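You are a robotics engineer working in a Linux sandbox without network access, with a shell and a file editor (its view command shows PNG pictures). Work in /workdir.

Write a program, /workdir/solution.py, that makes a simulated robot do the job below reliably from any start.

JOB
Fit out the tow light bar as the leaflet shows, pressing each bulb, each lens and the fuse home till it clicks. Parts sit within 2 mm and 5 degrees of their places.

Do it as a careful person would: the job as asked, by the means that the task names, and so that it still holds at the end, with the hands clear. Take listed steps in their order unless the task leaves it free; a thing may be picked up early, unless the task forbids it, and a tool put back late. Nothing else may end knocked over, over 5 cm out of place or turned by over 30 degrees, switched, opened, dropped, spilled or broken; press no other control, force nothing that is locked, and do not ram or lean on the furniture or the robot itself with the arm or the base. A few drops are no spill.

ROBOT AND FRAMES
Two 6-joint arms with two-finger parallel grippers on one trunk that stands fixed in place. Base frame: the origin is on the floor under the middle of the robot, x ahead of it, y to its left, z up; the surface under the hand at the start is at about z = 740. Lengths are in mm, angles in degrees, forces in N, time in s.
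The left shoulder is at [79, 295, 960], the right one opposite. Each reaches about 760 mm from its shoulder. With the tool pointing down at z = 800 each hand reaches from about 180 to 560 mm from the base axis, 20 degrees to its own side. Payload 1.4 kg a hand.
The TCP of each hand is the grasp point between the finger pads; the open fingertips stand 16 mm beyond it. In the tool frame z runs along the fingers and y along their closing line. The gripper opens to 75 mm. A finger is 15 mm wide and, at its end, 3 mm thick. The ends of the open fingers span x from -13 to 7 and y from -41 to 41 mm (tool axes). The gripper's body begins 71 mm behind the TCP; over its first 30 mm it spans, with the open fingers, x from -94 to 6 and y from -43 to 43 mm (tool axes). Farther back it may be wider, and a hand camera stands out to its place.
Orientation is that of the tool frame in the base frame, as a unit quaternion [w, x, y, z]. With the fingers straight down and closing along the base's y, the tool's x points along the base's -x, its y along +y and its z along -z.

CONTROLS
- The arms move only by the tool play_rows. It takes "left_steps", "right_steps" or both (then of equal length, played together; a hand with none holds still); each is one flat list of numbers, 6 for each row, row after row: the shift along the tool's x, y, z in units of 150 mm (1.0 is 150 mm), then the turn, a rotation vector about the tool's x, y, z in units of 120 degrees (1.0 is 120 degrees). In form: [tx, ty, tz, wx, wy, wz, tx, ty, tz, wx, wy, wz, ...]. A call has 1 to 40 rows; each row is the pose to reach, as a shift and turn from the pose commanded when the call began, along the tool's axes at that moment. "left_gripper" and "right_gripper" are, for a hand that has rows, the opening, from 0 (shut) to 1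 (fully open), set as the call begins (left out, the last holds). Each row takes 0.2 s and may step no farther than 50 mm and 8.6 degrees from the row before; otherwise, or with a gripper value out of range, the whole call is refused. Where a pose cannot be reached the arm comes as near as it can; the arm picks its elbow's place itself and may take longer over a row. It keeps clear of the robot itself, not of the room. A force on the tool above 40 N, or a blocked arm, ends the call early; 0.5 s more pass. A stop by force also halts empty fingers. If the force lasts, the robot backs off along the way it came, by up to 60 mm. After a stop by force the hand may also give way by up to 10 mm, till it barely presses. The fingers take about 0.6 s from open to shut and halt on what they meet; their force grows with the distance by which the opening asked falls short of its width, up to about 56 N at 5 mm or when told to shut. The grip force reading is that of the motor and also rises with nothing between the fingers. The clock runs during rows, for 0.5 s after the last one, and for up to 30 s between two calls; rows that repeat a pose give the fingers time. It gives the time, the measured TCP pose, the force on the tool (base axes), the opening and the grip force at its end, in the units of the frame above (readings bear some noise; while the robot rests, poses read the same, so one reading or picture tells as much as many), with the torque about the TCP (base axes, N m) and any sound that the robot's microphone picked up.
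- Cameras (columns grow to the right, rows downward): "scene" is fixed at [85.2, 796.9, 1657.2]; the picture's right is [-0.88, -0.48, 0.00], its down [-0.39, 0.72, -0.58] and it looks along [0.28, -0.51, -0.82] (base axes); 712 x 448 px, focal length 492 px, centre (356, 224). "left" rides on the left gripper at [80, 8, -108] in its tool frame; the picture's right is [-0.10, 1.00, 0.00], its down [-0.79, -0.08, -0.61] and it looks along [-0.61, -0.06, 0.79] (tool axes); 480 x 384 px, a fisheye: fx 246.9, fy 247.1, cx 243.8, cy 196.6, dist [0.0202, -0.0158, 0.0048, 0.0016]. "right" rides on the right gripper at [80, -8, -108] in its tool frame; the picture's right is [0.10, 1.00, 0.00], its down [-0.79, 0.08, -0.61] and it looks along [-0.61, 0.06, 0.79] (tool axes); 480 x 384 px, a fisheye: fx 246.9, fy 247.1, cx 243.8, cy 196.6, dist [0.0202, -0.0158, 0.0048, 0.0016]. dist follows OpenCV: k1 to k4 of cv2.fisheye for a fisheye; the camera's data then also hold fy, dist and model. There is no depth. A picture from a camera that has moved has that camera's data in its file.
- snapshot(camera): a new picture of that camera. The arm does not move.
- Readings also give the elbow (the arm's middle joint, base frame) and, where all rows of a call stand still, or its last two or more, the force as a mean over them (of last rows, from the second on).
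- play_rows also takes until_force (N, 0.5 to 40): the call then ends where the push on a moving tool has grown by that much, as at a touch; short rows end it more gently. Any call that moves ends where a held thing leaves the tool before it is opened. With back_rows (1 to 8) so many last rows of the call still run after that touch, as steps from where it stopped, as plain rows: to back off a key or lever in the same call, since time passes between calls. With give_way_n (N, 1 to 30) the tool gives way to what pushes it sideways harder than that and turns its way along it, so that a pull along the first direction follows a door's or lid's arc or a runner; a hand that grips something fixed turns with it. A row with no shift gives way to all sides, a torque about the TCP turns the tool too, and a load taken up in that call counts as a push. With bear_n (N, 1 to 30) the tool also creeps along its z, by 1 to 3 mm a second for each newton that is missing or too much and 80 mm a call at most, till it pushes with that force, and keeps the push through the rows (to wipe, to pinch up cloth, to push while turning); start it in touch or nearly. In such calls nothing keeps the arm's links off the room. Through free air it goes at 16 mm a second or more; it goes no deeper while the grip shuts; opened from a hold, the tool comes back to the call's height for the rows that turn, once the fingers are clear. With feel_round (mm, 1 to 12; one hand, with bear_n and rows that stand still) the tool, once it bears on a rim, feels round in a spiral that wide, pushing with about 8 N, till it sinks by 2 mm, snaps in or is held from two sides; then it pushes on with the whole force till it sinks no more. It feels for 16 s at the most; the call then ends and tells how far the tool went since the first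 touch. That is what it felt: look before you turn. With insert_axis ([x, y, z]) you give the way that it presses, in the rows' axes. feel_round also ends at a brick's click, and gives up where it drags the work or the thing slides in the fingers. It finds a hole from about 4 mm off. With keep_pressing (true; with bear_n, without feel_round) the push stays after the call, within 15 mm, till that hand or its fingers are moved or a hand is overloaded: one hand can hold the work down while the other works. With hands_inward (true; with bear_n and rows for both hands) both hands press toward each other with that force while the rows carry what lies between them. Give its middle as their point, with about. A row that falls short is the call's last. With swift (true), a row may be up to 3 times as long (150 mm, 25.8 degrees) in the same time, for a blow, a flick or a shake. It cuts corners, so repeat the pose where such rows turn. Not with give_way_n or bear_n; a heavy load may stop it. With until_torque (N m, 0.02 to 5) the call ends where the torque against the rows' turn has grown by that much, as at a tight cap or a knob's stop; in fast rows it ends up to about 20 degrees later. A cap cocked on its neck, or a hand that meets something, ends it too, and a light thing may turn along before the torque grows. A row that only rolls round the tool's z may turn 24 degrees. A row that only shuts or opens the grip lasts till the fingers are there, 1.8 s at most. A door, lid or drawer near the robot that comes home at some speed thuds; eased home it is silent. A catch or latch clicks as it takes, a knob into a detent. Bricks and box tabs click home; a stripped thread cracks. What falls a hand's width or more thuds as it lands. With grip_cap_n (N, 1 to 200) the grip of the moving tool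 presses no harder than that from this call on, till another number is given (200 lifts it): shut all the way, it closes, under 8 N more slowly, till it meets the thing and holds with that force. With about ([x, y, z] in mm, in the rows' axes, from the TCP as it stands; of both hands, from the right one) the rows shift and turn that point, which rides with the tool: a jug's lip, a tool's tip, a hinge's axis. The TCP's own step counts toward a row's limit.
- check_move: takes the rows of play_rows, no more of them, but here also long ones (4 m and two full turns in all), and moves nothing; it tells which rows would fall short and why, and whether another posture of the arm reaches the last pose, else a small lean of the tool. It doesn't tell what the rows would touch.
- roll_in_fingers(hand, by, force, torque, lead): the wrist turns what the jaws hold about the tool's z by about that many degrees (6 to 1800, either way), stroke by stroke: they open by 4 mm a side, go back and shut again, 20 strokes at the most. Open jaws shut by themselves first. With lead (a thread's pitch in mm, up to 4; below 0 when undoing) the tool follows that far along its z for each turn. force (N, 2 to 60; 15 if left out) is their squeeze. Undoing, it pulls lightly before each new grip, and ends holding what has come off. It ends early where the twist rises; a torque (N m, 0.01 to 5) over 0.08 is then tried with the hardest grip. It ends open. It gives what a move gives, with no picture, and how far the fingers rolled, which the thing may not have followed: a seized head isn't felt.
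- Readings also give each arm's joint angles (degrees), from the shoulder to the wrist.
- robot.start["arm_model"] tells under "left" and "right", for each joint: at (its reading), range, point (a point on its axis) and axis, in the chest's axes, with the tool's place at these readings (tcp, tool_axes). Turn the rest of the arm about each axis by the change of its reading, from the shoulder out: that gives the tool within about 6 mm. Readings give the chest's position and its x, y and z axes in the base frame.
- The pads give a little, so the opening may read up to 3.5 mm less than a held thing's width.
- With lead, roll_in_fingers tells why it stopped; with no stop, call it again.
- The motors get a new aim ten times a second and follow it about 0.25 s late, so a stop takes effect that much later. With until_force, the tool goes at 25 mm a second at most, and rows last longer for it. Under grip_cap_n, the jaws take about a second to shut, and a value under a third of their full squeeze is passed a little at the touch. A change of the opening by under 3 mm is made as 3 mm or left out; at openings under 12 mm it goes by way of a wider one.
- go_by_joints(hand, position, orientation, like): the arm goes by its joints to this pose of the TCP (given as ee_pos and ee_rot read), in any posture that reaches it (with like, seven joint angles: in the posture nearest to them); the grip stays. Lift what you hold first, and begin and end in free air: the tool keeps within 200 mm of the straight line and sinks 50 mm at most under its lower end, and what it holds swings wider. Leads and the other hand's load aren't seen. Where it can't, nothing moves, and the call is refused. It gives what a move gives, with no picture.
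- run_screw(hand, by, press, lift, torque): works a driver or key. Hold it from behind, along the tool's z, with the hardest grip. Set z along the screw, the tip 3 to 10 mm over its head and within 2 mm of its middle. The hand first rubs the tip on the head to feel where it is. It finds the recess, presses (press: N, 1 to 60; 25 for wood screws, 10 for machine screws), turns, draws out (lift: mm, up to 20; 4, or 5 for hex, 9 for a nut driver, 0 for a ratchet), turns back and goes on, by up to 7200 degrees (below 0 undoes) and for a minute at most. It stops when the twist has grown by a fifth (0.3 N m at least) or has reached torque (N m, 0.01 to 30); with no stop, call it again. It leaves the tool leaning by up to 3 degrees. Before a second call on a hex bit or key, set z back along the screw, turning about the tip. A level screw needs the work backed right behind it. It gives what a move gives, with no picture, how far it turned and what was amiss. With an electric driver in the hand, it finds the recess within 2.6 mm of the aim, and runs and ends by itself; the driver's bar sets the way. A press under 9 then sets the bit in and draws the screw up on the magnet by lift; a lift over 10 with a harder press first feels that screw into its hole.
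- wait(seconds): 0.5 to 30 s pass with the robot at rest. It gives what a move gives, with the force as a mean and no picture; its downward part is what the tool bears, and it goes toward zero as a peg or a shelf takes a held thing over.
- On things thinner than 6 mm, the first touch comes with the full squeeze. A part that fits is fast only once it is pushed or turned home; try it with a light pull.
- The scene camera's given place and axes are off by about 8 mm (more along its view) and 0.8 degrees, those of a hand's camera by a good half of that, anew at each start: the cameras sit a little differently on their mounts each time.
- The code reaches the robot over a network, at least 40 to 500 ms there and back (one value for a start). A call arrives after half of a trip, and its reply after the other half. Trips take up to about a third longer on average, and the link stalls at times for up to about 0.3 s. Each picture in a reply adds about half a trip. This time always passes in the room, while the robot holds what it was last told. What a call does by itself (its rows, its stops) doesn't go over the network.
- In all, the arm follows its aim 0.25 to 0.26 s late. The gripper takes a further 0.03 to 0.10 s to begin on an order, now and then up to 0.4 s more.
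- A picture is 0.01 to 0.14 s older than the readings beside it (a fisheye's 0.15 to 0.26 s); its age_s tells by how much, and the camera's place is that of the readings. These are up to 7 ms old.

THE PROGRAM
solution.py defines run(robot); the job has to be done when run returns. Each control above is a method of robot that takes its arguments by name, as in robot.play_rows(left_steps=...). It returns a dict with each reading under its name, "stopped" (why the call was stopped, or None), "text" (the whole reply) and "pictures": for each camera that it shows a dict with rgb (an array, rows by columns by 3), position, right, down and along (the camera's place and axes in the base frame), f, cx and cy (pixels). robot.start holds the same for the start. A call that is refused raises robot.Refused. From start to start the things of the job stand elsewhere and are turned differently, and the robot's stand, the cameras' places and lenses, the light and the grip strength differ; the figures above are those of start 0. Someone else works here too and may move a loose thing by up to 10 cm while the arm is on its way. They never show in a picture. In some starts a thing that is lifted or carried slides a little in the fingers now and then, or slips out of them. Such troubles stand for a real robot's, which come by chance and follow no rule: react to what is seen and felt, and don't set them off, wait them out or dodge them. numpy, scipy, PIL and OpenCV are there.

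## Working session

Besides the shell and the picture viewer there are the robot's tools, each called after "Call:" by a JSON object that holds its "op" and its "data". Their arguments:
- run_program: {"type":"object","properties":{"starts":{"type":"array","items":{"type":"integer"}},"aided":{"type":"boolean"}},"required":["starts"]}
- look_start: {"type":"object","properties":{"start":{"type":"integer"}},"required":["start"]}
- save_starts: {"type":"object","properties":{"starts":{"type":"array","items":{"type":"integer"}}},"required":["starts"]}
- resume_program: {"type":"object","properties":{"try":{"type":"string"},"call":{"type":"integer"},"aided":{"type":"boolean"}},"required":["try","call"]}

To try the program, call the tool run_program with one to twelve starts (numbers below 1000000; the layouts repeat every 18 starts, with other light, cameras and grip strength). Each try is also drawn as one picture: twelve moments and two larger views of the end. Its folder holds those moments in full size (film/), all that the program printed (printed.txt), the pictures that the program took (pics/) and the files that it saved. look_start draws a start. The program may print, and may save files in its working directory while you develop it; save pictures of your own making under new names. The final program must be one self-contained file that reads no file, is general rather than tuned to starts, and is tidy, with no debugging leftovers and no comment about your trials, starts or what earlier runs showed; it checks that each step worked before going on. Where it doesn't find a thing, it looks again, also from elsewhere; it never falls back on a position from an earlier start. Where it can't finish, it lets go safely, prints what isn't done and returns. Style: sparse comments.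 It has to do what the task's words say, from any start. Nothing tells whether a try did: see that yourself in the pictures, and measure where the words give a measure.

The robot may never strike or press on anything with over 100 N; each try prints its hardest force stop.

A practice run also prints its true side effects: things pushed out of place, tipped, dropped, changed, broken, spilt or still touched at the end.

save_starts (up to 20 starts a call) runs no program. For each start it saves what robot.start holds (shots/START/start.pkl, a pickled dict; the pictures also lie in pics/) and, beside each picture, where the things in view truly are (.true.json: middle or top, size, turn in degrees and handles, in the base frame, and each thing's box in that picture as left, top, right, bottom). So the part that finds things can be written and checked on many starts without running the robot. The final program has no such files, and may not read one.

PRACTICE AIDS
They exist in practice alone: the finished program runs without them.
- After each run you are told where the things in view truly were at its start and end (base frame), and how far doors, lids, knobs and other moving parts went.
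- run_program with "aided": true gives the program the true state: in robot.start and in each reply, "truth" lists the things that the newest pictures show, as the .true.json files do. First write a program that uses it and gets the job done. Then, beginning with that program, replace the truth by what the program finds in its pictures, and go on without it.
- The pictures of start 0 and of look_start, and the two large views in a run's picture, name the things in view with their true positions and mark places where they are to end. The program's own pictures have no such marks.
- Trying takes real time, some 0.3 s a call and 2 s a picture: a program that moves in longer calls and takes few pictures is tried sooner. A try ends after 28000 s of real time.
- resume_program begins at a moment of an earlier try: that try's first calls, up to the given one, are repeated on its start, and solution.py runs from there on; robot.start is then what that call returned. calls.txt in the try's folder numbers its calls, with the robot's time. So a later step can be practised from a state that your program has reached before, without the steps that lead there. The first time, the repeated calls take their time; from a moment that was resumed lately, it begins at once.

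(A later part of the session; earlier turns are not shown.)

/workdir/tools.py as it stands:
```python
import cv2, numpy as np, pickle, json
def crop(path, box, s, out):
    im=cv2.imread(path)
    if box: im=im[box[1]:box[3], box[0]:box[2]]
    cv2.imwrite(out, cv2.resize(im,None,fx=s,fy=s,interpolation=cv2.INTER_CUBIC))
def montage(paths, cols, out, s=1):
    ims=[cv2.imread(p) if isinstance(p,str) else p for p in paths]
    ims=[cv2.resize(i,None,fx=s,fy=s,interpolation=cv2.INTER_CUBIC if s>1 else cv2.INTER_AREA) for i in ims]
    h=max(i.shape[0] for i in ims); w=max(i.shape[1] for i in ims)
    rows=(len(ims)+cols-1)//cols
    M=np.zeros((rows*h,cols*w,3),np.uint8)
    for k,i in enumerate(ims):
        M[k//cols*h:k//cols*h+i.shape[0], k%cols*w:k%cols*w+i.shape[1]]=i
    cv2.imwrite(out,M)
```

View /workdir/v/a.png

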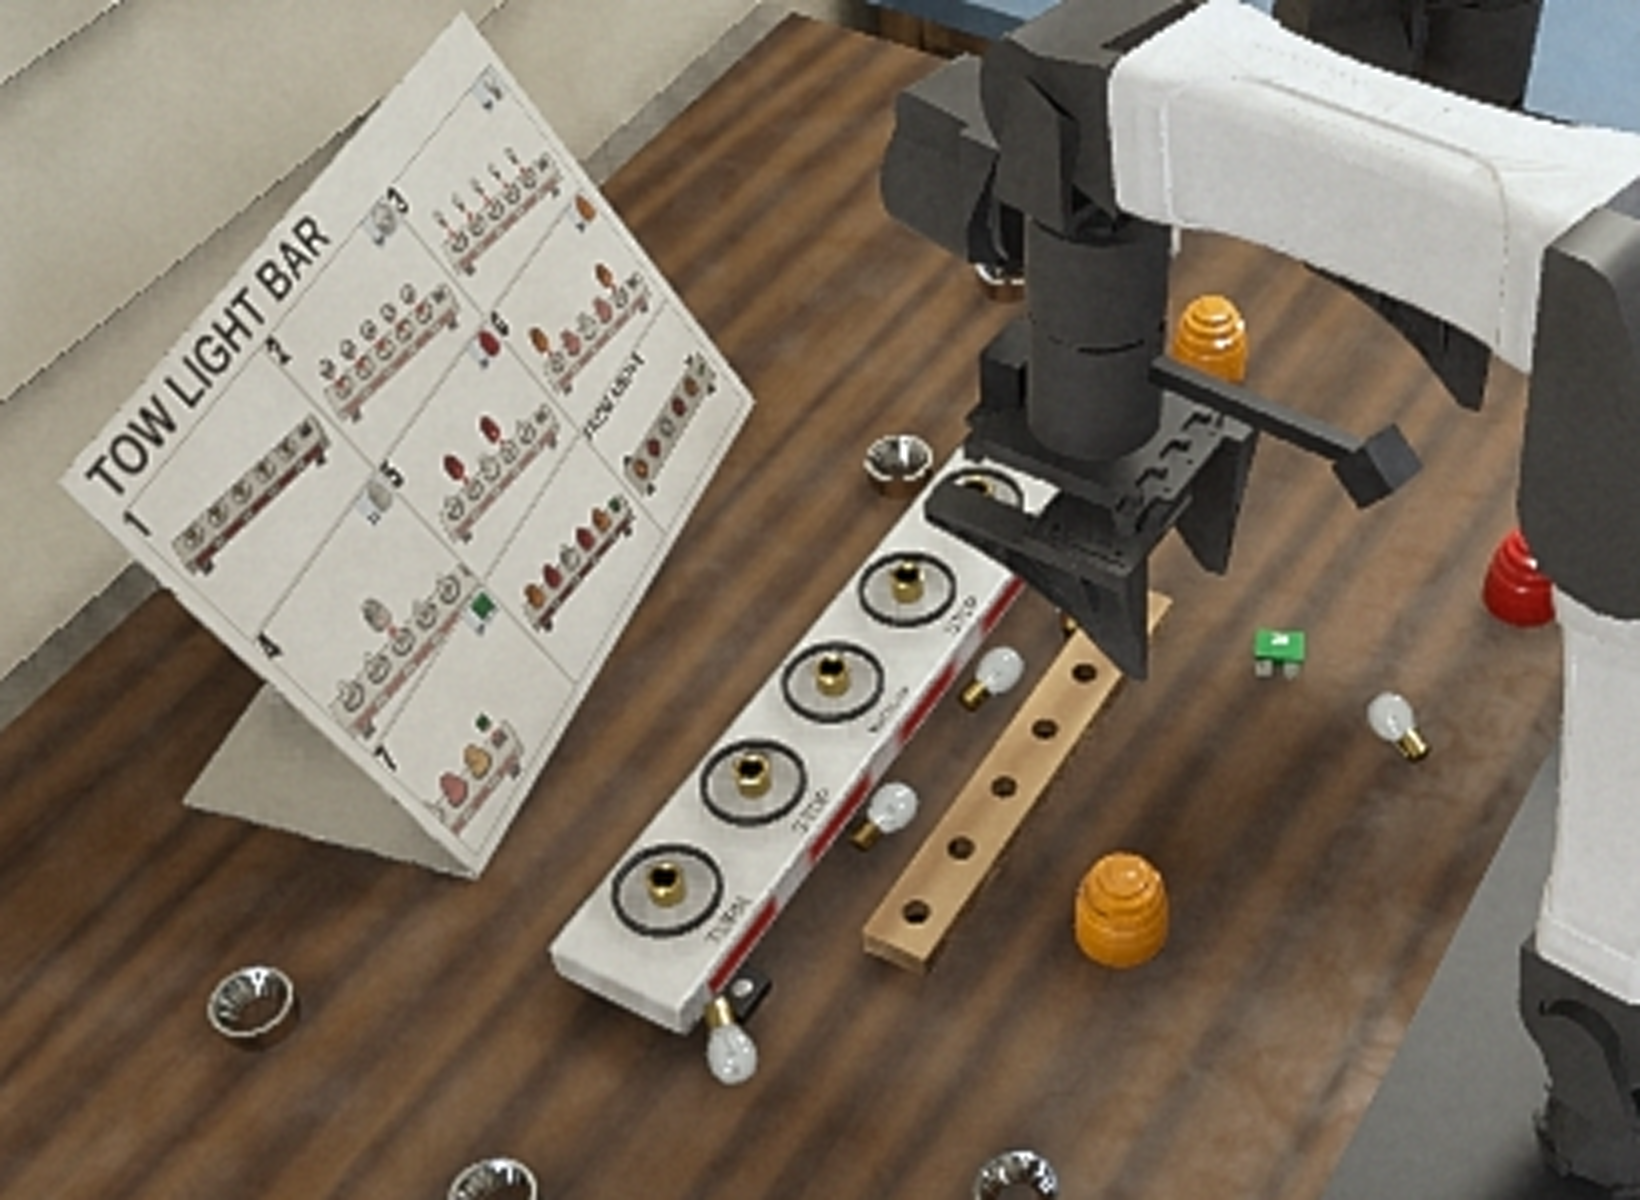

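View /workdir/v/b.png

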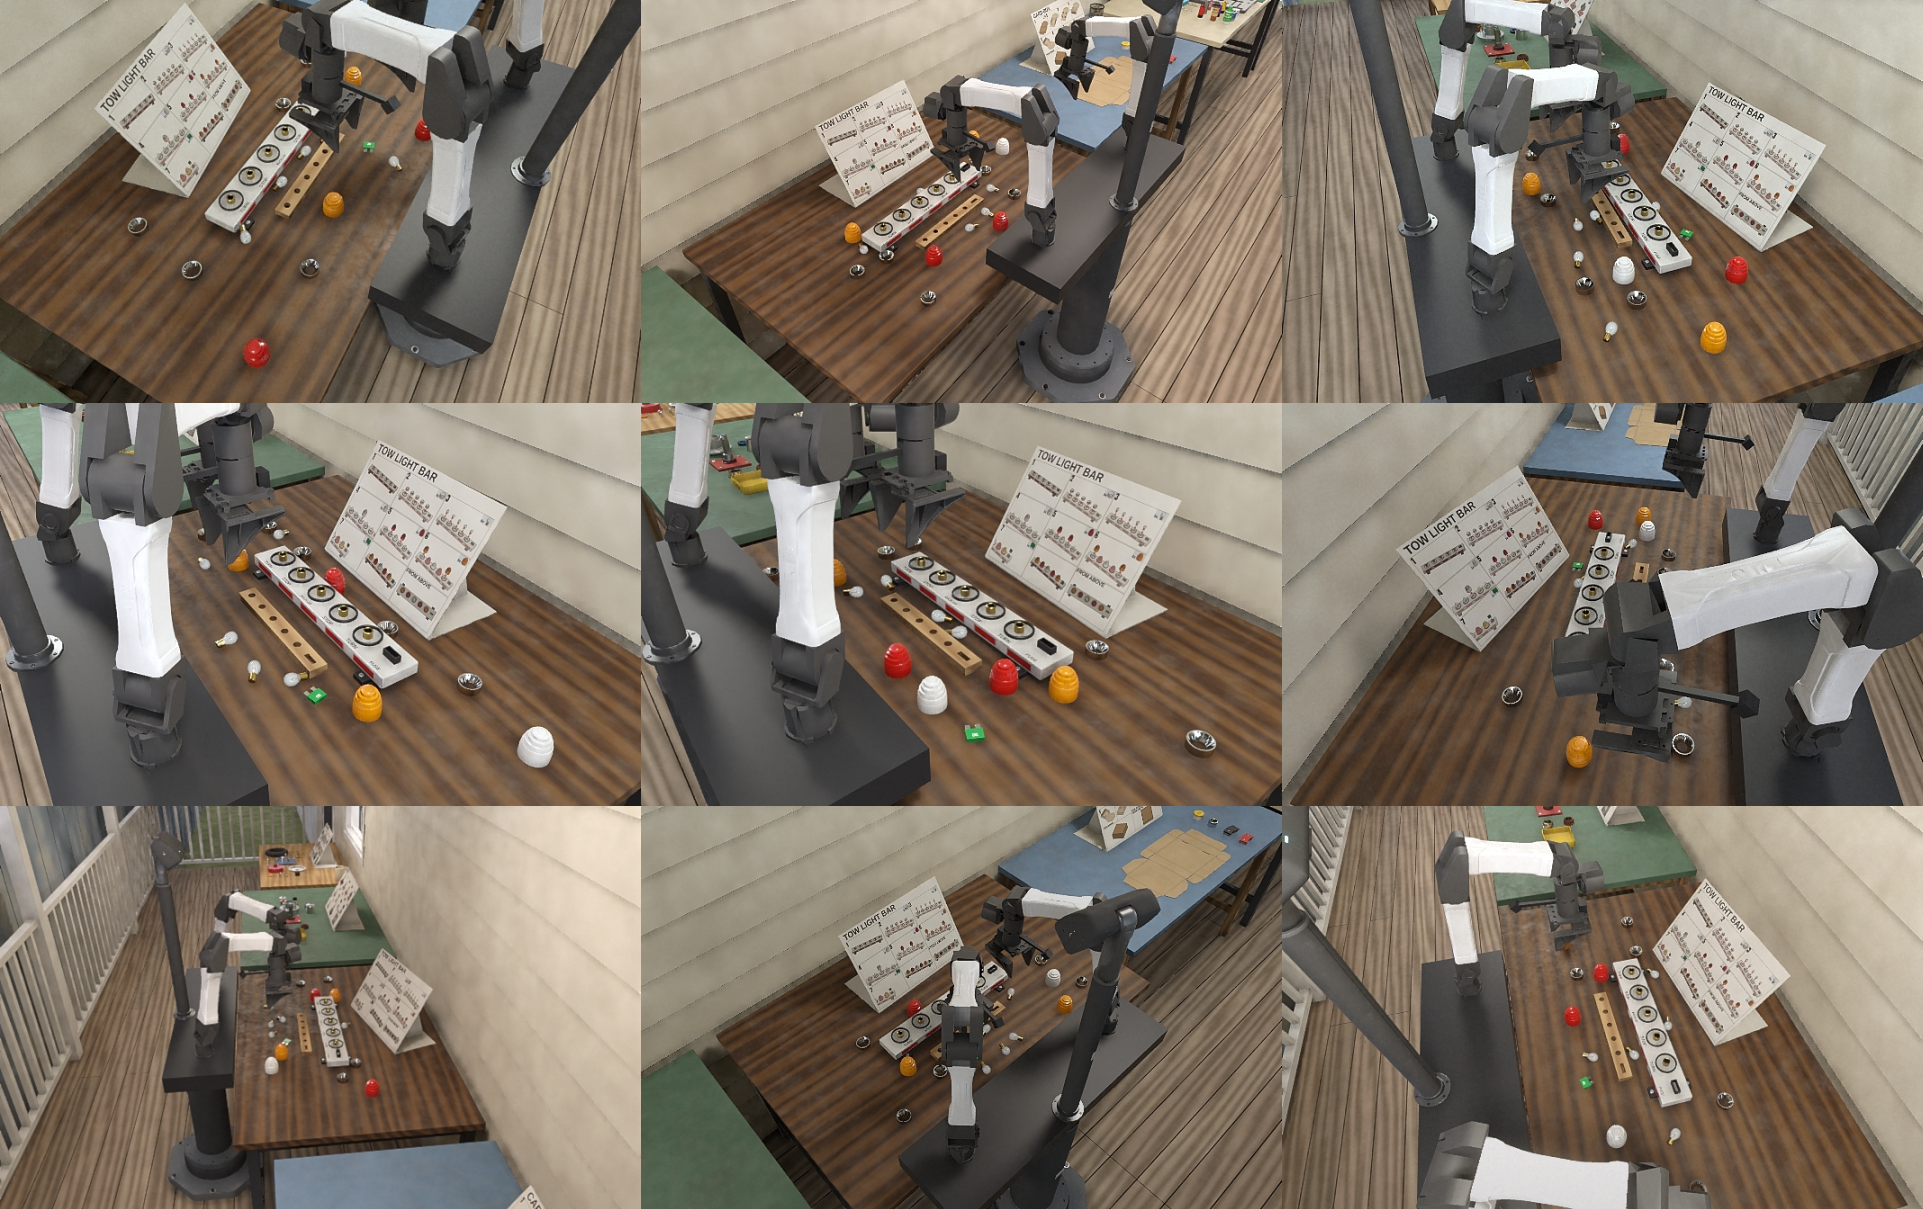

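View /workdir/v/c.png

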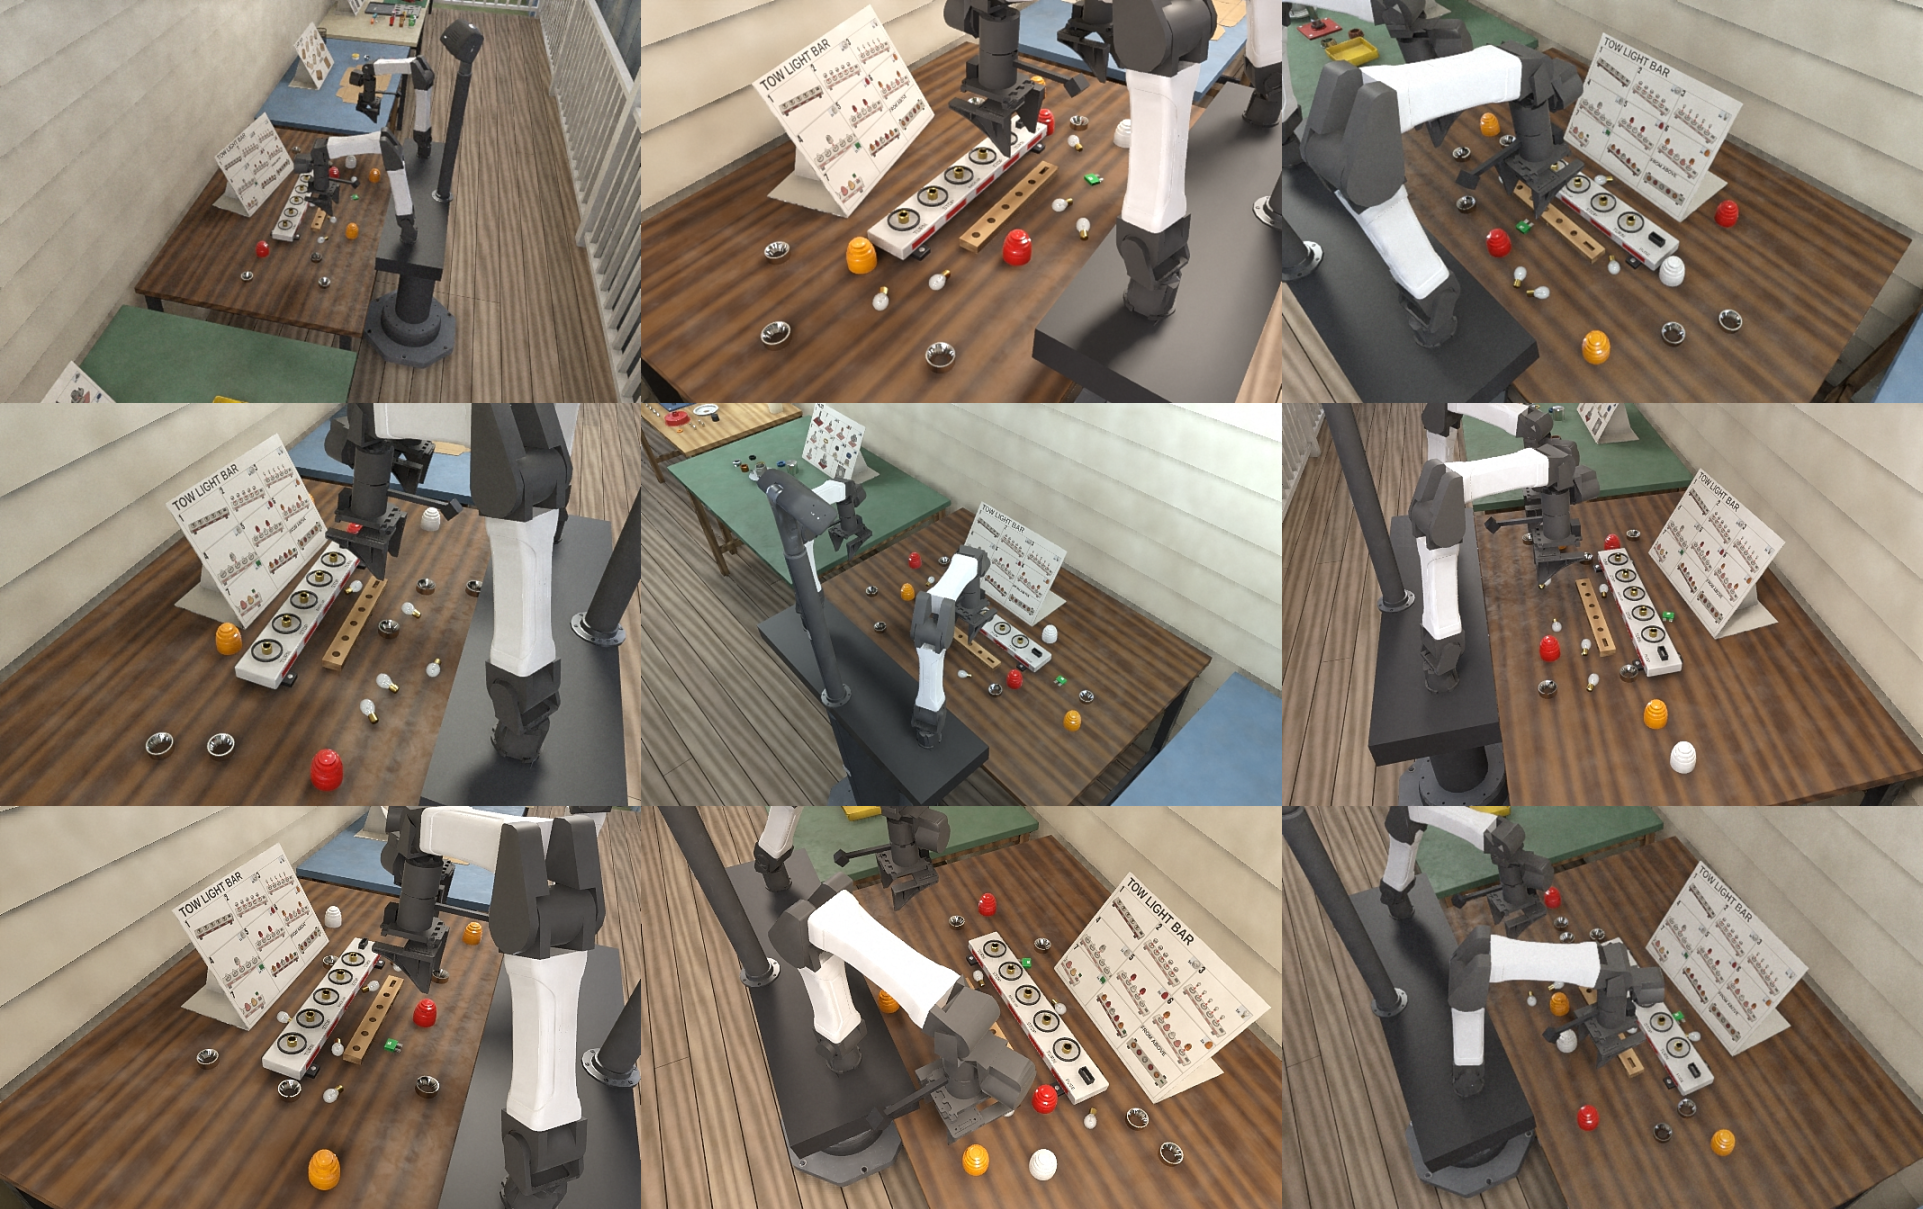

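```bash
cd /workdir; python3 -c "
import json,pickle
for i in range(18):
    T={}
    for c in ('scene','left','right'):
        for t in json.load(open(f'shots/{i}/pics/000_{c}.true.json'))['things']:
            T[(t['name'],tuple(t['centre']))]=t
    s=pickle.load(open(f'shots/{i}/start.pkl','rb'))
    print(i,len(T),'L',s['left_ee_pos'],'R',s['right_ee_pos'],'chest',s['chest position'],s['chest axes'][0], 'cam',s['pictures']['scene']['position'],s['pictures']['scene']['f'], s['pictures']['left']['f'], s['pictures']['left']['rgb'].shape)
    for n in ('reflector','bulb','red','amber','white','fuse'):
        print('   ',n,[ (int(t['centre'][0]),int(t['centre'][1]))+((int(t['centre'][2]),int(t['yaw']),t['tilt']) if n in('bulb','fuse') else ()) + ((t['tilt'],) if n not in('bulb','fuse') and t['tilt'] else ()) for t in T.values() if n in t['name']])
    print('   other',[t for t in T.values() if not any(n in t['name'] for n in ('reflector','bulb','red','amber','white','fuse'))])
"
python3 -c "
from tools import *
montage([f'shots/{i}/pics/000_{c}.png' for i in range(6) for c in ('left','right')],4,'v/b.png',1)
"
```

```text
0 16 L [325.3, 225.7, 1007.6] R [267.9, -48.1, 977.9] chest [-0.1, -0.0, 960.0] [1.0, 0.0, 0.0] cam [  85.2  796.9 1657.2] 491.8 246.9 (384, 480, 3)
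    reflector [(312, 411), (544, 541), (641, -21), (731, 508), (675, -232)]
    bulb [(497, 237, 751, 118, 79), (491, 407, 754, 76, 101), (482, 36, 751, 126, 79), (259, 33, 751, -168, 79), (494, 116, 751, 76, 79)]
    red [(314, 627), (234, -112)]
    amber [(506, -215), (343, 235)]
    white [(608, -320)]
    fuse [(349, 10, 744, 22, 90)]
   other []
1 16 L [296.1, 349.7, 1014.6] R [316.3, -348.0, 973.4] chest [-0.1, 0.3, 960.1] [1.0, 0.0, 0.0] cam [-470.6 1359.3 1953.5] 615.4 246.9 (384, 480, 3)
    reflector [(231, 609), (440, 565), (314, 64), (462, 664), (475, 18)]
    bulb [(523, 586, 751, -21, 79), (567, 256, 751, -90, 79), (389, 88, 751, -158, 79), (325, 204, 751, -174, 79), (322, 294, 751, -109, 79)]
    red [(324, 478), (259, 222)]
    amber [(629, -106), (589, 564)]
    white [(508, -137)]
    fuse [(554, -18, 744, -27, 90)]
   other []
2 16 L [308.6, 124.5, 1007.6] R [297.8, -148.3, 977.9] chest [0.2, 0.0, 960.0] [1.0, 0.0, 0.0] cam [  -14.9 -1089.7  1664.2] 615.4 246.9 (384, 480, 3)
    reflector [(302, 140), (323, 393), (285, -217), (632, 475), (380, -300)]
    bulb [(400, 16, 751, -119, 79), (343, 6, 751, 122, 79), (299, -128, 751, -115, 79), (289, -365, 751, -135, 79), (567, -5, 751, -26, 79)]
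    red [(606, 338), (636, -304)]
    amber [(482, -462), (274, 217)]
    white [(385, -211)]
    fuse [(594, -128, 744, 129, 90)]
   other []
3 16 L [312.6, 115.7, 978.2] R [253.0, -100.8, 1025.5] chest [0.0, -0.1, 960.0] [1.0, 0.0, 0.0] cam [ -17.6 -828.  1466.6] 611.9 246.9 (384, 480, 3)
    reflector [(422, 424), (583, 368), (581, -160), (589, 199), (610, -367)]
    bulb [(592, 315, 751, 85, 79), (359, 287, 751, 128, 79), (284, -14, 751, -179, 79), (346, -185, 751, -2, 79), (288, -126, 751, -125, 79)]
    red [(200, 203), (574, 32)]
    amber [(416, -314), (433, 246)]
    white [(590, -535)]
    fuse [(357, -234, 744, 11, 90)]
   other []
4 16 L [316.1, 110.2, 978.1] R [294.7, -155.7, 1029.4] chest [0.0, 0.1, 960.0] [1.0, 0.0, 0.0] cam [-101.5 -841.9 1402.1] 600.8 246.9 (384, 480, 3)
    reflector [(590, 261), (226, 335), (559, -602), (505, 261), (618, -343)]
    bulb [(357, 296, 751, -51, 79), (427, 123, 751, -97, 79), (344, 136, 751, 93, 79), (434, -131, 751, 93, 79), (444, -69, 751, -95, 79)]
    red [(284, -149), (411, -304)]
    amber [(482, -383), (341, 224)]
    white [(282, -264)]
    fuse [(296, -363, 744, -29, 90)]
   other []
5 16 L [302.7, 390.4, 977.3] R [279.3, -276.6, 1011.6] chest [0.1, 0.0, 960.1] [1.0, 0.0, 0.0] cam [ 341.5  646.6 1510.3] 424.5 246.9 (384, 480, 3)
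    reflector [(301, 120), (250, 298), (319, -305), (626, 257), (323, -214)]
    bulb [(258, 202, 751, 50, 79), (422, 118, 751, -74, 79), (442, -332, 751, 121, 79), (563, -134, 751, -108, 79), (436, 43, 751, 113, 79)]
    red [(306, -115), (576, -431)]
    amber [(417, -480), (452, 352)]
    white [(396, -401)]
    fuse [(586, -201, 744, -1, 90)]
   other []
6 16 L [317.7, 98.6, 978.4] R [302.4, -144.7, 979.5] chest [0.0, -0.1, 960.0] [1.0, 0.0, 0.0] cam [  311.6 -2002.4  2018.6] 615.4 246.9 (384, 480, 3)
    reflector [(314, 269), (602, 434), (563, -367), (464, 410), (626, -280)]
    bulb [(307, 50, 751, 121, 79), (353, 84, 751, 178, 79), (313, -31, 751, 47, 79), (302, 203, 751, 117, 79), (629, -1, 751, 33, 79)]
    red [(523, 259), (657, -456)]
    amber [(342, -186), (614, 246)]
    white [(299, -272)]
    fuse [(367, -90, 744, 140, 90)]
   other []
7 16 L [265.1, 63.2, 978.4] R [339.8, -199.7, 977.9] chest [0.1, 0.1, 960.0] [1.0, 0.0, 0.0] cam [-395.8  700.4 2230.7] 615.4 246.9 (384, 480, 3)
    reflector [(588, 252), (335, 139), (273, -473), (292, 320), (444, -447)]
    bulb [(354, -75, 751, 104, 79), (250, 26, 751, -59, 79), (267, -129, 751, -148, 79), (259, -69, 751, -52, 79), (407, -249, 751, 120, 79)]
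    red [(578, 40), (606, -413)]
    amber [(243, -346), (415, 203)]
    white [(351, -407)]
    fuse [(314, 25, 744, -13, 90)]
   other []
8 16 L [328.4, 325.6, 978.6] R [298.8, -398.4, 975.1] chest [-0.0, 0.1, 959.9] [1.0, 0.0, 0.0] cam [ 267.1 -478.1 1760.7] 433.3 246.9 (384, 480, 3)
    reflector [(612, 418), (389, 368), (687, -168), (624, 570), (532, -360)]
    bulb [(622, 106, 751, 66, 79), (485, 33, 751, 115, 79), (363, 52, 751, 146, 79), (640, 309, 751, 34, 79), (519, -225, 751, -142, 79)]
    red [(467, 345), (340, 197)]
    amber [(423, -336), (371, 522)]
    white [(376, -190)]
    fuse [(336, -21, 744, -74, 90)]
   other []
9 16 L [343.6, 335.0, 978.1] R [300.5, -395.1, 973.8] chest [0.0, -0.0, 959.9] [1.0, 0.0, 0.0] cam [  27.3 1908.7 2227.6] 615.4 246.9 (384, 480, 3)
    reflector [(336, 501), (398, 377), (503, -269), (623, 543), (685, -355)]
    bulb [(492, 44, 751, -48, 79), (392, 133, 751, 25, 79), (398, 269, 751, -176, 79), (349, -167, 751, 135, 79), (602, -242, 751, 13, 79)]
    red [(612, 395), (455, -181)]
    amber [(267, -218), (292, 199)]
    white [(398, -306)]
    fuse [(331, -49, 744, -61, 90)]
   other []
10 16 L [332.3, 212.4, 977.9] R [317.2, -103.3, 978.0] chest [-0.1, -0.1, 959.8] [1.0, 0.0, 0.0] cam [ -43.7  855.9 1443.3] 612.9 246.9 (384, 480, 3)
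    reflector [(663, 480), (517, 601), (427, -243), (286, 483), (685, -177)]
    bulb [(435, 451, 751, -57, 79), (311, 59, 751, -152, 79), (392, -154, 751, -170, 79), (243, 102, 751, 123, 79), (383, 361, 751, -87, 79)]
    red [(312, 226), (488, -175)]
    amber [(589, -313), (526, 404)]
    white [(308, -242)]
    fuse [(299, -63, 744, 150, 90)]
   other []
11 16 L [271.9, 23.4, 978.6] R [287.1, -269.8, 978.0] chest [0.1, 0.1, 960.1] [1.0, 0.0, 0.0] cam [   5.5 -741.3 1549.7] 497.6 246.9 (384, 480, 3)
    reflector [(509, 115), (296, 0), (380, -562), (391, 161), (479, -624)]
    bulb [(258, -311, 751, -158, 79), (411, -3, 751, -148, 79), (587, -175, 751, -26, 79), (416, -372, 751, 147, 79), (255, -253, 751, 173, 79)]
    red [(276, -156), (704, -466)]
    amber [(257, -478), (512, 200)]
    white [(487, -475)]
    fuse [(354, -148, 744, -85, 90)]
   other []
12 16 L [317.0, 107.1, 977.8] R [342.1, -198.9, 982.1] chest [0.1, -0.1, 959.9] [1.0, 0.0, 0.0] cam [ 132.2  802.3 1448.9] 551.6 246.9 (384, 480, 3)
    reflector [(491, 408), (322, 18), (177, -196), (585, 445), (286, -159)]
    bulb [(279, 169, 751, 95, 79), (440, -86, 751, 59, 79), (294, -57, 751, 161, 79), (208, 94, 751, -137, 79), (289, 243, 751, 136, 79)]
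    red [(312, 385), (514, -299)]
    amber [(704, -403), (610, 186)]
    white [(345, -453)]
    fuse [(419, -312, 744, 30, 90)]
   other []
13 16 L [283.8, 428.6, 975.0] R [289.1, -168.4, 1022.1] chest [-0.0, -0.0, 960.1] [1.0, 0.0, 0.0] cam [-424.7 -986.9 2185.3] 615.4 246.9 (384, 480, 3)
    reflector [(680, 345), (360, 404), (370, -255), (269, 227), (560, -473)]
    bulb [(559, 292, 751, -164, 79), (342, -140, 751, -91, 79), (334, 77, 751, -82, 79), (360, 143, 751, -165, 79), (443, -37, 749, -90, 0)]
    red [(590, 422), (442, -271)]
    amber [(454, -501), (451, 296)]
    white [(677, -220)]
    fuse [(553, -372, 744, 90, 90)]
   other []
14 16 L [309.7, 118.7, 977.6] R [293.9, -157.9, 1012.1] chest [0.0, -0.0, 959.8] [1.0, 0.0, 0.0] cam [  196.1 -1149.3  1712.8] 615.4 246.9 (384, 480, 3)
    reflector [(657, 323), (325, 380), (474, -269), (479, 230), (278, -273)]
    bulb [(383, -279, 751, -124, 79), (336, 134, 751, -177, 79), (336, -57, 751, 89, 79), (492, 55, 751, -142, 79), (393, -158, 751, -109, 79)]
    red [(572, 265), (304, -152)]
    amber [(495, -411), (415, 337)]
    white [(515, -530)]
    fuse [(635, -89, 744, 156, 90)]
   other []
15 16 L [272.5, 19.9, 978.6] R [318.8, -231.5, 977.9] chest [0.0, -0.3, 960.0] [1.0, 0.0, 0.0] cam [ 186.5  674.8 1423.6] 497.5 246.9 (384, 480, 3)
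    reflector [(471, 193), (234, 72), (295, -305), (663, 189), (574, -243)]
    bulb [(433, 46, 751, -25, 79), (441, -182, 751, 90, 79), (574, 12, 751, 135, 79), (411, -303, 751, -87, 79), (392, 165, 751, -108, 79)]
    red [(291, -129), (396, -509)]
    amber [(256, -533), (341, 320)]
    white [(660, -453)]
    fuse [(328, -14, 744, 91, 90)]
   other []
16 16 L [273.3, -14.0, 979.1] R [158.2, -547.6, 977.2] chest [0.0, 0.1, 959.9] [1.0, 0.0, 0.0] cam [  55.1 -858.4 1689.8] 527.4 246.9 (384, 480, 3)
    reflector [(242, 43), (477, 69), (566, -625), (649, -111), (579, -714)]
    bulb [(298, -402, 751, -146, 79), (576, -308, 751, 20, 79), (441, -145, 751, -62, 79), (480, -584, 751, 41, 79), (341, -493, 751, 14, 79)]
    red [(584, 88), (414, -508)]
    amber [(225, -562), (206, -120)]
    white [(339, -625)]
    fuse [(576, -142, 744, 62, 90)]
   other []
17 16 L [271.5, 1.6, 979.0] R [313.6, -405.6, 978.0] chest [0.2, -0.2, 960.1] [1.0, 0.0, 0.0] cam [  69.7 -945.6 1962.5] 615.4 246.9 (384, 480, 3)
    reflector [(554, 72), (477, 162), (505, -525), (468, 98), (424, -553)]
    bulb [(292, -62, 751, 16, 79), (371, -49, 751, -177, 79), (486, -261, 751, 179, 79), (622, -355, 751, 102, 79), (493, -109, 751, 91, 79)]
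    red [(494, 267), (283, -447)]
    amber [(534, -636), (352, -117)]
    white [(324, -230)]
    fuse [(623, -288, 744, -180, 90)]
   other []
```

View /workdir/v/b.png

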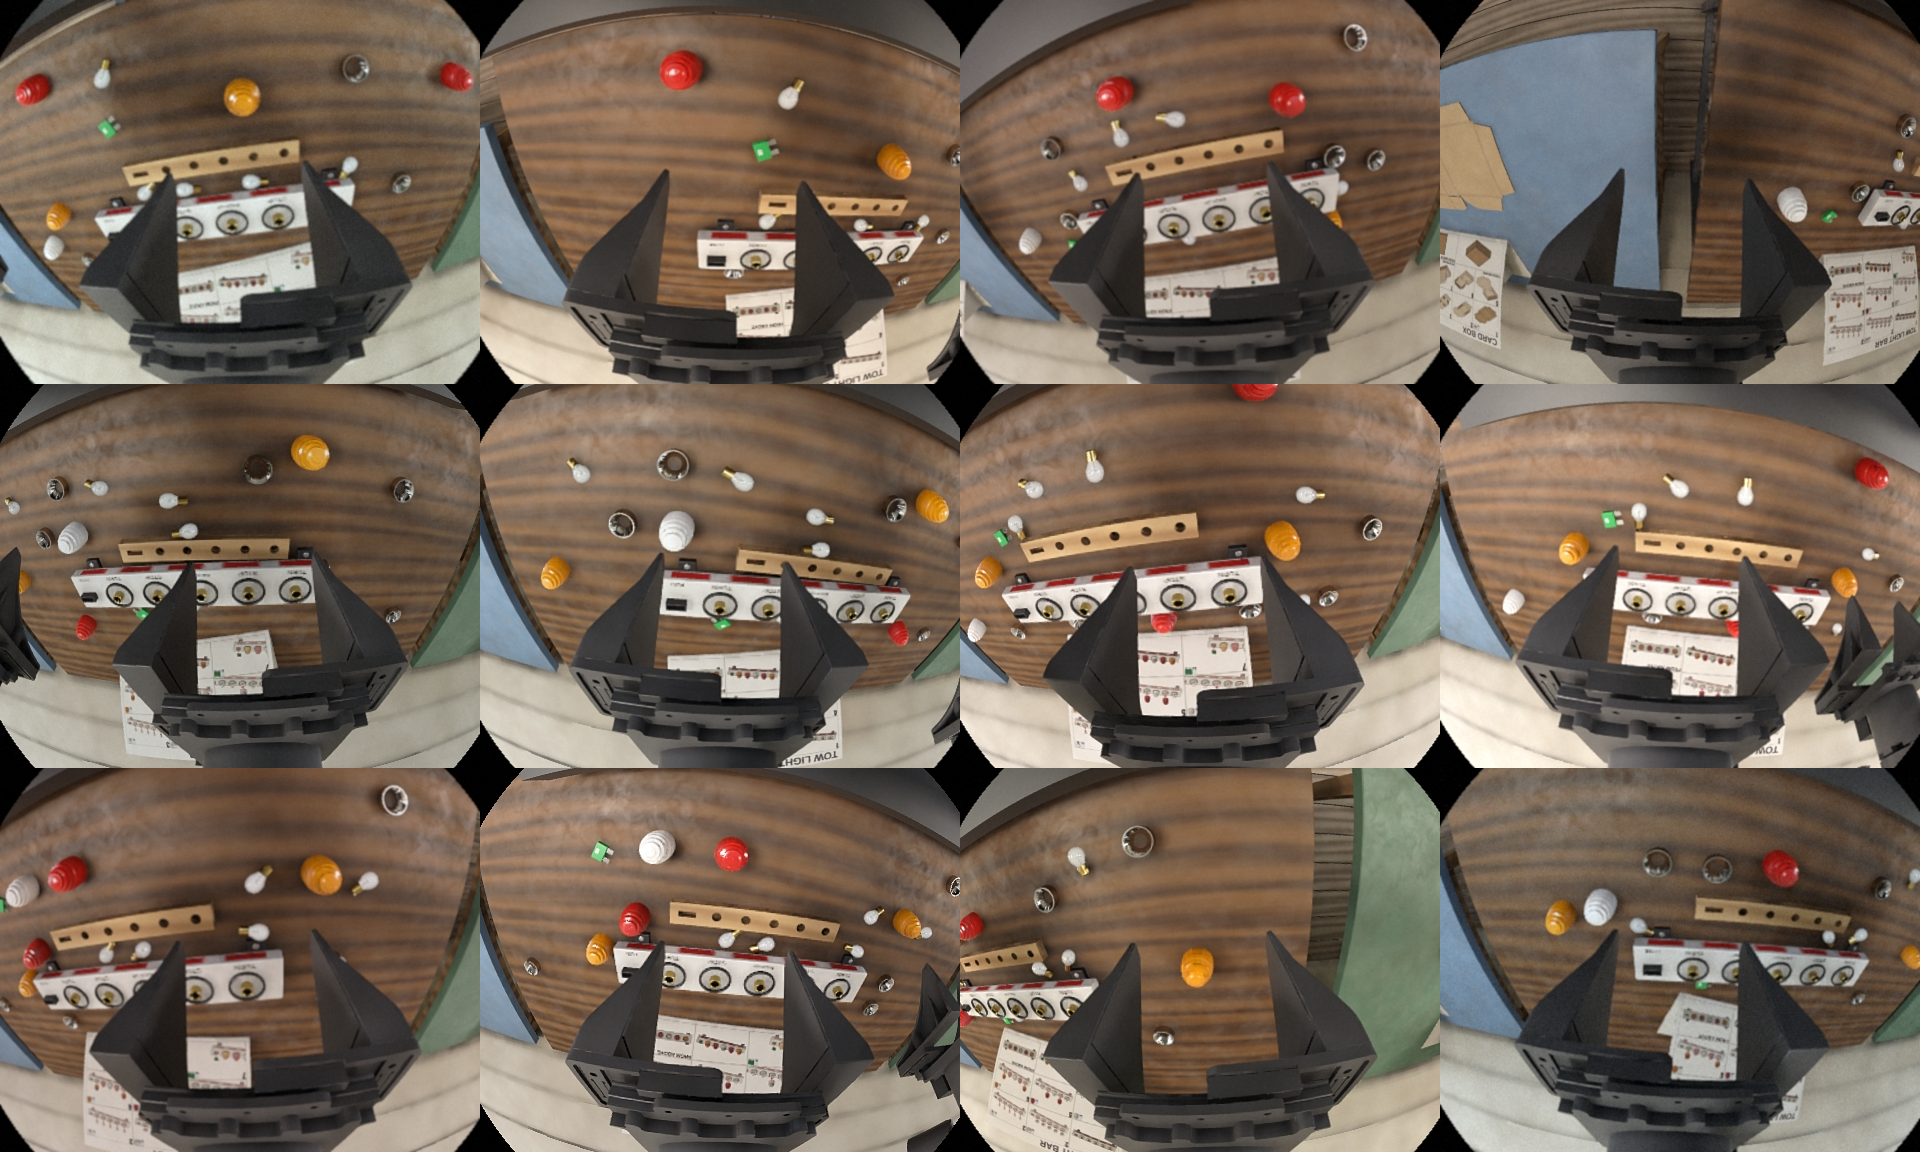

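```bash
cd /workdir; cat > kin.py <<'EOF'
import numpy as np
from scipy.spatial.transform import Rotation as Rot
J=[0,1,3,4,5,6]
def T_of(R,p):
    T=np.eye(4);T[:3,:3]=R;T[:3,3]=p;return T
def rod(v):
    v=np.asarray(v,float);a=np.linalg.norm(v)
    if a<1e-12: return np.eye(3)
    x,y,z=v/a;K=np.array([[0,-z,y],[z,0,-x],[-y,x,0]])
    return np.eye(3)+np.sin(a)*K+(1-np.cos(a))*K@K
class Arm:
    def __init__(s,m,chest=(0,0,960)):
        s.at=np.array(m['at'])[J];s.rng=np.array(m['range'])[J]
        s.pt=np.array(m['point'])[J]+chest;s.ax=np.array(m['axis'])[J];s.ax/=np.linalg.norm(s.ax,axis=1)[:,None]
        R=Rot.from_matrix(np.array(m['tool_axes']).T).as_matrix()
        s.T0=T_of(R,np.array(m['tcp'])+chest)
    def fk(s,q,full=False):
        T=np.eye(4);P=[];A=[]
        for i in range(6):
            P.append(T[:3,:3]@s.pt[i]+T[:3,3]);A.append(T[:3,:3]@s.ax[i])
            R=rod(s.ax[i]*np.radians(q[i]-s.at[i]))
            T=T@T_of(R,s.pt[i]-R@s.pt[i])
        T=T@s.T0
        return (T,np.array(P),np.array(A)) if full else T
    def ik(s,T,q=None):
        q=np.array(s.at if q is None else q,float)
        for _ in range(60):
            C,P,A=s.fk(q,True)
            e=np.r_[T[:3,3]-C[:3,3],200*Rot.from_matrix(T[:3,:3]@C[:3,:3].T).as_rotvec()]
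            if np.linalg.norm(e)<.05: break
            Jm=np.vstack([np.cross(A,C[:3,3]-P).T,200*A.T])
            d=np.degrees(np.linalg.solve(Jm.T@Jm+100*np.eye(6),Jm.T@e))
            q=np.clip(q+d*min(1,20/np.abs(d).max()),s.rng[:,0],s.rng[:,1])
        return q,np.linalg.norm(e)
def tool_R(az,tilt,side=0):
    R0=np.diag([-1.,1,-1])
    return rod([0,0,np.radians(az)])@rod([np.radians(side),0,0])@rod([0,-np.radians(tilt),0])@R0
EOF
python3 -c "
from kin import *
import pickle
s=pickle.load(open('shots/0/start.pkl','rb'))
a=Arm(s['arm_model']['left'])
print(a.fk(a.at)); print(tool_R(0,30))
for i in range(1,18):
    s2=pickle.load(open(f'shots/{i}/start.pkl','rb'))
    print(i,np.round(a.fk(np.array(s2['left_joint angles'])[J])[:3,3]-s2['left_ee_pos'],1),end=' ')
print()
for z in (755,800,850):
  for tilt in (-20,0,10,20,30,40,50,60):
    ok=[]
    for r in range(100,760,5):
        q,e=a.ik(T_of(tool_R(0,tilt),[60+r,300,z]))
        if e<1: ok.append((r,q[2]))
    print(z,tilt,ok[0][0],ok[-1][0],'elbow>35:',max(r for r,q in ok if q>35),'elbow>50:',max(r for r,q in ok if q>50))
"
cat > solution.py <<'EOF'
import numpy as np, pickle, time
from scipy.spatial.transform import Rotation as Rot
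def T_of(R,p):
    T=np.eye(4);T[:3,:3]=R;T[:3,3]=p;return T
def rod(v): return Rot.from_rotvec(v).as_matrix()
def tool_R(az,tilt,side=0):
    return rod([0,0,np.radians(az)])@rod([np.radians(side),0,0])@rod([0,-np.radians(tilt),0])@np.diag([-1.,1,-1])
def pose(r,h):
    w,x,y,z=r[h+'_ee_rot']
    return T_of(Rot.from_quat([x,y,z,w]).as_matrix(),r[h+'_ee_pos'])
def run(robot):
    cmd={h:pose(robot.start,h) for h in ('left','right')}
    log=[]
    def move(h,T,**kw):
        D=np.linalg.inv(cmd[h])@T
        v=Rot.from_matrix(D[:3,:3]).as_rotvec(degrees=True);t=D[:3,3]
        n=int(max(np.linalg.norm(t)/35,np.linalg.norm(v)/7))+1
        rows=[x for k in range(1,n+1) for x in np.r_[t*k/n/150,v*k/n/120]]
        t0=time.time()
        r=robot.play_rows(**{h+'_steps':[float(x) for x in rows]},**kw)
        cmd[h]=T
        print('move',n,time.time()-t0,'target',T[:3,3],'err',np.round(pose(r,h)[:3,3]-T[:3,3],1),np.round(Rot.from_matrix(pose(r,h)[:3,:3]@T[:3,:3].T).as_rotvec(degrees=True),2),list(r.get('pictures',{})))
        return r
    def snap(c):
        t0=time.time();r=robot.snapshot(camera=c);log.append(r);print('snap',time.time()-t0,r['t']);return r
    r=move('left',T_of(tool_R(-15,30),[560,200,980]));print(r['text']);print(r.keys())
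    r=snap('left');print(r['text']);print(r.keys())
    move('left',T_of(tool_R(-15,30),[640,180,900]));snap('left')
    move('left',T_of(tool_R(-15,20),[620,180,880]));snap('left');snap('scene')
    move('left',T_of(tool_R(-15,0),[520,200,900]));snap('left')
    move('left',T_of(tool_R(-15,-20),[480,200,900]));snap('left')
    r=move('left',T_of(tool_R(-15,20),[540,200,830]));snap('left')
    print(r['text'])
    r=move('left',T_of(tool_R(-15,20),[540,200,830]),left_gripper=0.);snap('left')
    print(r['text'])
    r=robot.wait(seconds=0.5);print(r['text'])
    r=robot.check_move(left_steps=[0,0,0,0,0,0,-2,0,0,0,0,0]);print(r)
    pickle.dump(log,open('log.pkl','wb'))
EOF
```

```text
[[-9.99995580e-01 -2.20535805e-03  1.99402217e-03  3.25400000e+02]
 [-2.19455836e-03  9.99983000e-01  5.40209734e-03  2.25600000e+02]
 [-2.00590183e-03  5.39769747e-03 -9.99983420e-01  1.00750000e+03]
 [ 0.00000000e+00  0.00000000e+00  0.00000000e+00  1.00000000e+00]]
[[-0.8660254  0.         0.5      ]
 [ 0.         1.         0.       ]
 [-0.5        0.        -0.8660254]]
1 [0.1 0.1 0.2] 2 [0.2 0.  0.4] 3 [-0.1  0.3 -0.4] 4 [ 0.2  0.2 -0.5] 5 [-0.2 -0.1  0.1] 6 [-0.   0.1  0.2] 7 [ 0.3 -0.1  0.2] 8 [ 0.1 -0.3 -0.1] 9 [ 0.3 -0.   0.1] 10 [-0.2 -0.3 -0. ] 11 [ 0.2  0.1 -0.1] 12 [0.1 0.5 0.1] 13 [0.3 0.  0.4] 14 [ 0.2  0.3 -0.5] 15 [-0.1 -0.1 -0.1] 16 [0.  0.1 0.1] 17 [ 0.5 -0.2 -0. ] 
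755 -20 100 405 elbow>35: 400 elbow>50: 385
755 0 100 490 elbow>35: 480 elbow>50: 465
755 10 100 530 elbow>35: 520 elbow>50: 505
755 20 140 575 elbow>35: 565 elbow>50: 550
755 30 185 615 elbow>35: 605 elbow>50: 590
755 40 225 655 elbow>35: 645 elbow>50: 630
755 50 260 690 elbow>35: 680 elbow>50: 665
755 60 320 720 elbow>35: 710 elbow>50: 690
800 -20 100 395 elbow>35: 395 elbow>50: 380
800 0 100 485 elbow>35: 475 elbow>50: 460
800 10 100 525 elbow>35: 515 elbow>50: 500
800 20 100 570 elbow>35: 560 elbow>50: 540
800 30 150 615 elbow>35: 600 elbow>50: 585
800 40 210 655 elbow>35: 645 elbow>50: 625
800 50 260 690 elbow>35: 680 elbow>50: 665
800 60 295 720 elbow>35: 710 elbow>50: 695
850 -20 100 370 elbow>35: 370 elbow>50: 370
850 0 100 475 elbow>35: 465 elbow>50: 445
850 10 100 515 elbow>35: 505 elbow>50: 490
850 20 100 560 elbow>35: 550 elbow>50: 530
850 30 100 605 elbow>35: 595 elbow>50: 575
850 40 115 645 elbow>35: 635 elbow>50: 620
850 50 210 685 elbow>35: 675 elbow>50: 660
850 60 280 720 elbow>35: 710 elbow>50: 690
```

Call:
{"op": "run_program", "data": {"starts": [0], "aided": true}}

```text
start 0: the program crashed; ended at 2 s after 2 calls; force stops 0; side effects: none; picture: runs/003_start0/film.png
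truly, at the start (base frame, mm): reflector cup middle [312.0, 411.0, 748.0], turned 3.0 degrees; reflector cup middle [544.0, 541.0, 748.0], turned 148.0 degrees; reflector cup middle [641.0, -21.0, 748.0], turned -170.0 degrees; reflector cup middle [731.0, 508.0, 748.0], turned 50.0 degrees; reflector cup middle [675.0, -232.0, 748.0], turned 155.0 degrees; push-in bulb middle [497.0, 237.0, 751.0], turned 118.0 degrees; amber beehive lens middle [506.0, -215.0, 768.0], turned -60.0 degrees; push-in bulb middle [491.0, 407.0, 754.0], turned 76.0 degrees; red beehive lens middle [314.0, 627.0, 768.0], turned 15.0 degrees; push-in bulb middle [482.0, 36.0, 751.0], turned 126.0 degrees; white beehive lens middle [608.0, -320.0, 768.0], turned 53.0 degrees; push-in bulb middle [259.0, 33.0, 751.0], turned -168.0 degrees; red beehive lens middle [234.0, -112.0, 768.0], turned 120.0 degrees; push-in bulb middle [494.0, 116.0, 751.0], turned 76.0 degrees; amber beehive lens middle [343.0, 235.0, 768.0], turned -100.0 degrees; green fuse middle [349.0, 10.0, 744.0], turned 22.0 degrees
truly, at the end (base frame, mm): reflector cup middle [312.0, 411.0, 748.0], turned 3.0 degrees; reflector cup middle [544.0, 541.0, 748.0], turned 148.0 degrees; reflector cup middle [641.0, -21.0, 748.0], turned -170.0 degrees; reflector cup middle [731.0, 508.0, 748.0], turned 50.0 degrees; reflector cup middle [675.0, -232.0, 748.0], turned 155.0 degrees; push-in bulb middle [497.0, 237.0, 751.0], turned 118.0 degrees; amber beehive lens middle [506.0, -215.0, 768.0], turned -60.0 degrees; push-in bulb middle [491.0, 407.0, 754.0], turned 76.0 degrees; red beehive lens middle [314.0, 627.0, 768.0], turned 15.0 degrees; push-in bulb middle [482.0, 36.0, 751.0], turned 126.0 degrees; white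 beehive lens middle [608.0, -320.0, 768.0], turned 53.0 degrees; push-in bulb middle [259.0, 33.0, 751.0], turned -168.0 degrees; red beehive lens middle [234.0, -112.0, 768.0], turned 120.0 degrees; push-in bulb middle [494.0, 116.0, 751.0], turned 76.0 degrees; amber beehive lens middle [343.0, 235.0, 768.0], turned -100.0 degrees; green fuse middle [349.0, 10.0, 744.0], turned 22.0 degrees
move 7 1.423149585723877 target [560. 200. 980.] err [-1.  -0.7  2.2] [-0.25 -0.03 -0.06] []
t: 2.0
left_ee_pos: [559.0, 199.3, 982.2]
left_ee_rot: [0.257, 0.126, 0.957, -0.036]
left_ft_force: [2.5, -0.5, 0.5]
left_torque: [-0.01, 0.01, -0.03]
left_grip_width: 75.0
left_grasp_force: 0.2
left_joint angles: [11.0, 36.7, 0.0, 57.7, 55.5, 87.8, -3.5]
left_elbow: [235.0, 265.9, 1172.1]
right_ee_pos: [267.9, -48.1, 977.9]
right_ee_rot: [-0.002, -0.001, 1.0, 0.002]
right_ft_force: [-0.3, -0.4, 0.7]
right_torque: [-0.04, -0.05, 0.0]
right_grip_width: 75.0
right_grasp_force: 0.1
right_joint angles: [44.9, 18.7, 0.0, 83.3, 78.1, 89.7, 44.8]
right_elbow: [133.9, -225.9, 1209.9]
left joints allow a turn about the tool's z of: [110.0, -120.0]
chest position: [-0.1, -0.0, 960.0]
chest axes: [[1.0, 0.0, 0.0], [0.0, 1.0, 0.0], [0.0, 0.0, 1.0]]
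dict_keys(['stopped', 'text', 't', 'left_ee_pos', 'left_ee_rot', 'left_ft_force', 'left_torque', 'left_grip_width', 'left_grasp_force', 'left_joint angles', 'left_elbow', 'right_ee_pos', 'right_ee_rot', 'right_ft_force', 'right_torque', 'right_grip_width', 'right_grasp_force', 'right_joint angles', 'right_elbow', "left joints allow a turn about the tool's z of", 'chest position', 'chest axes', 'truth', 'pictures'])
Traceback (most recent call last):
  File "solution.py", line 27, in run
    r=snap('left');print(r['text']);print(r.keys())
  File "solution.py", line 25, in snap
    t0=time.time();r=robot.snapshot(camera=c);log.append(r);print('snap',time.time()-t0,r['t']);return r
                                                                                        ~^^^^^
KeyError: 't'
```

```bash
cd /workdir; sed -i "s/log.append(r);print('snap',time.time()-t0,r\['t'\])/log.append(r);print('snap',time.time()-t0)/" solution.py
```

```text
(no output)
```

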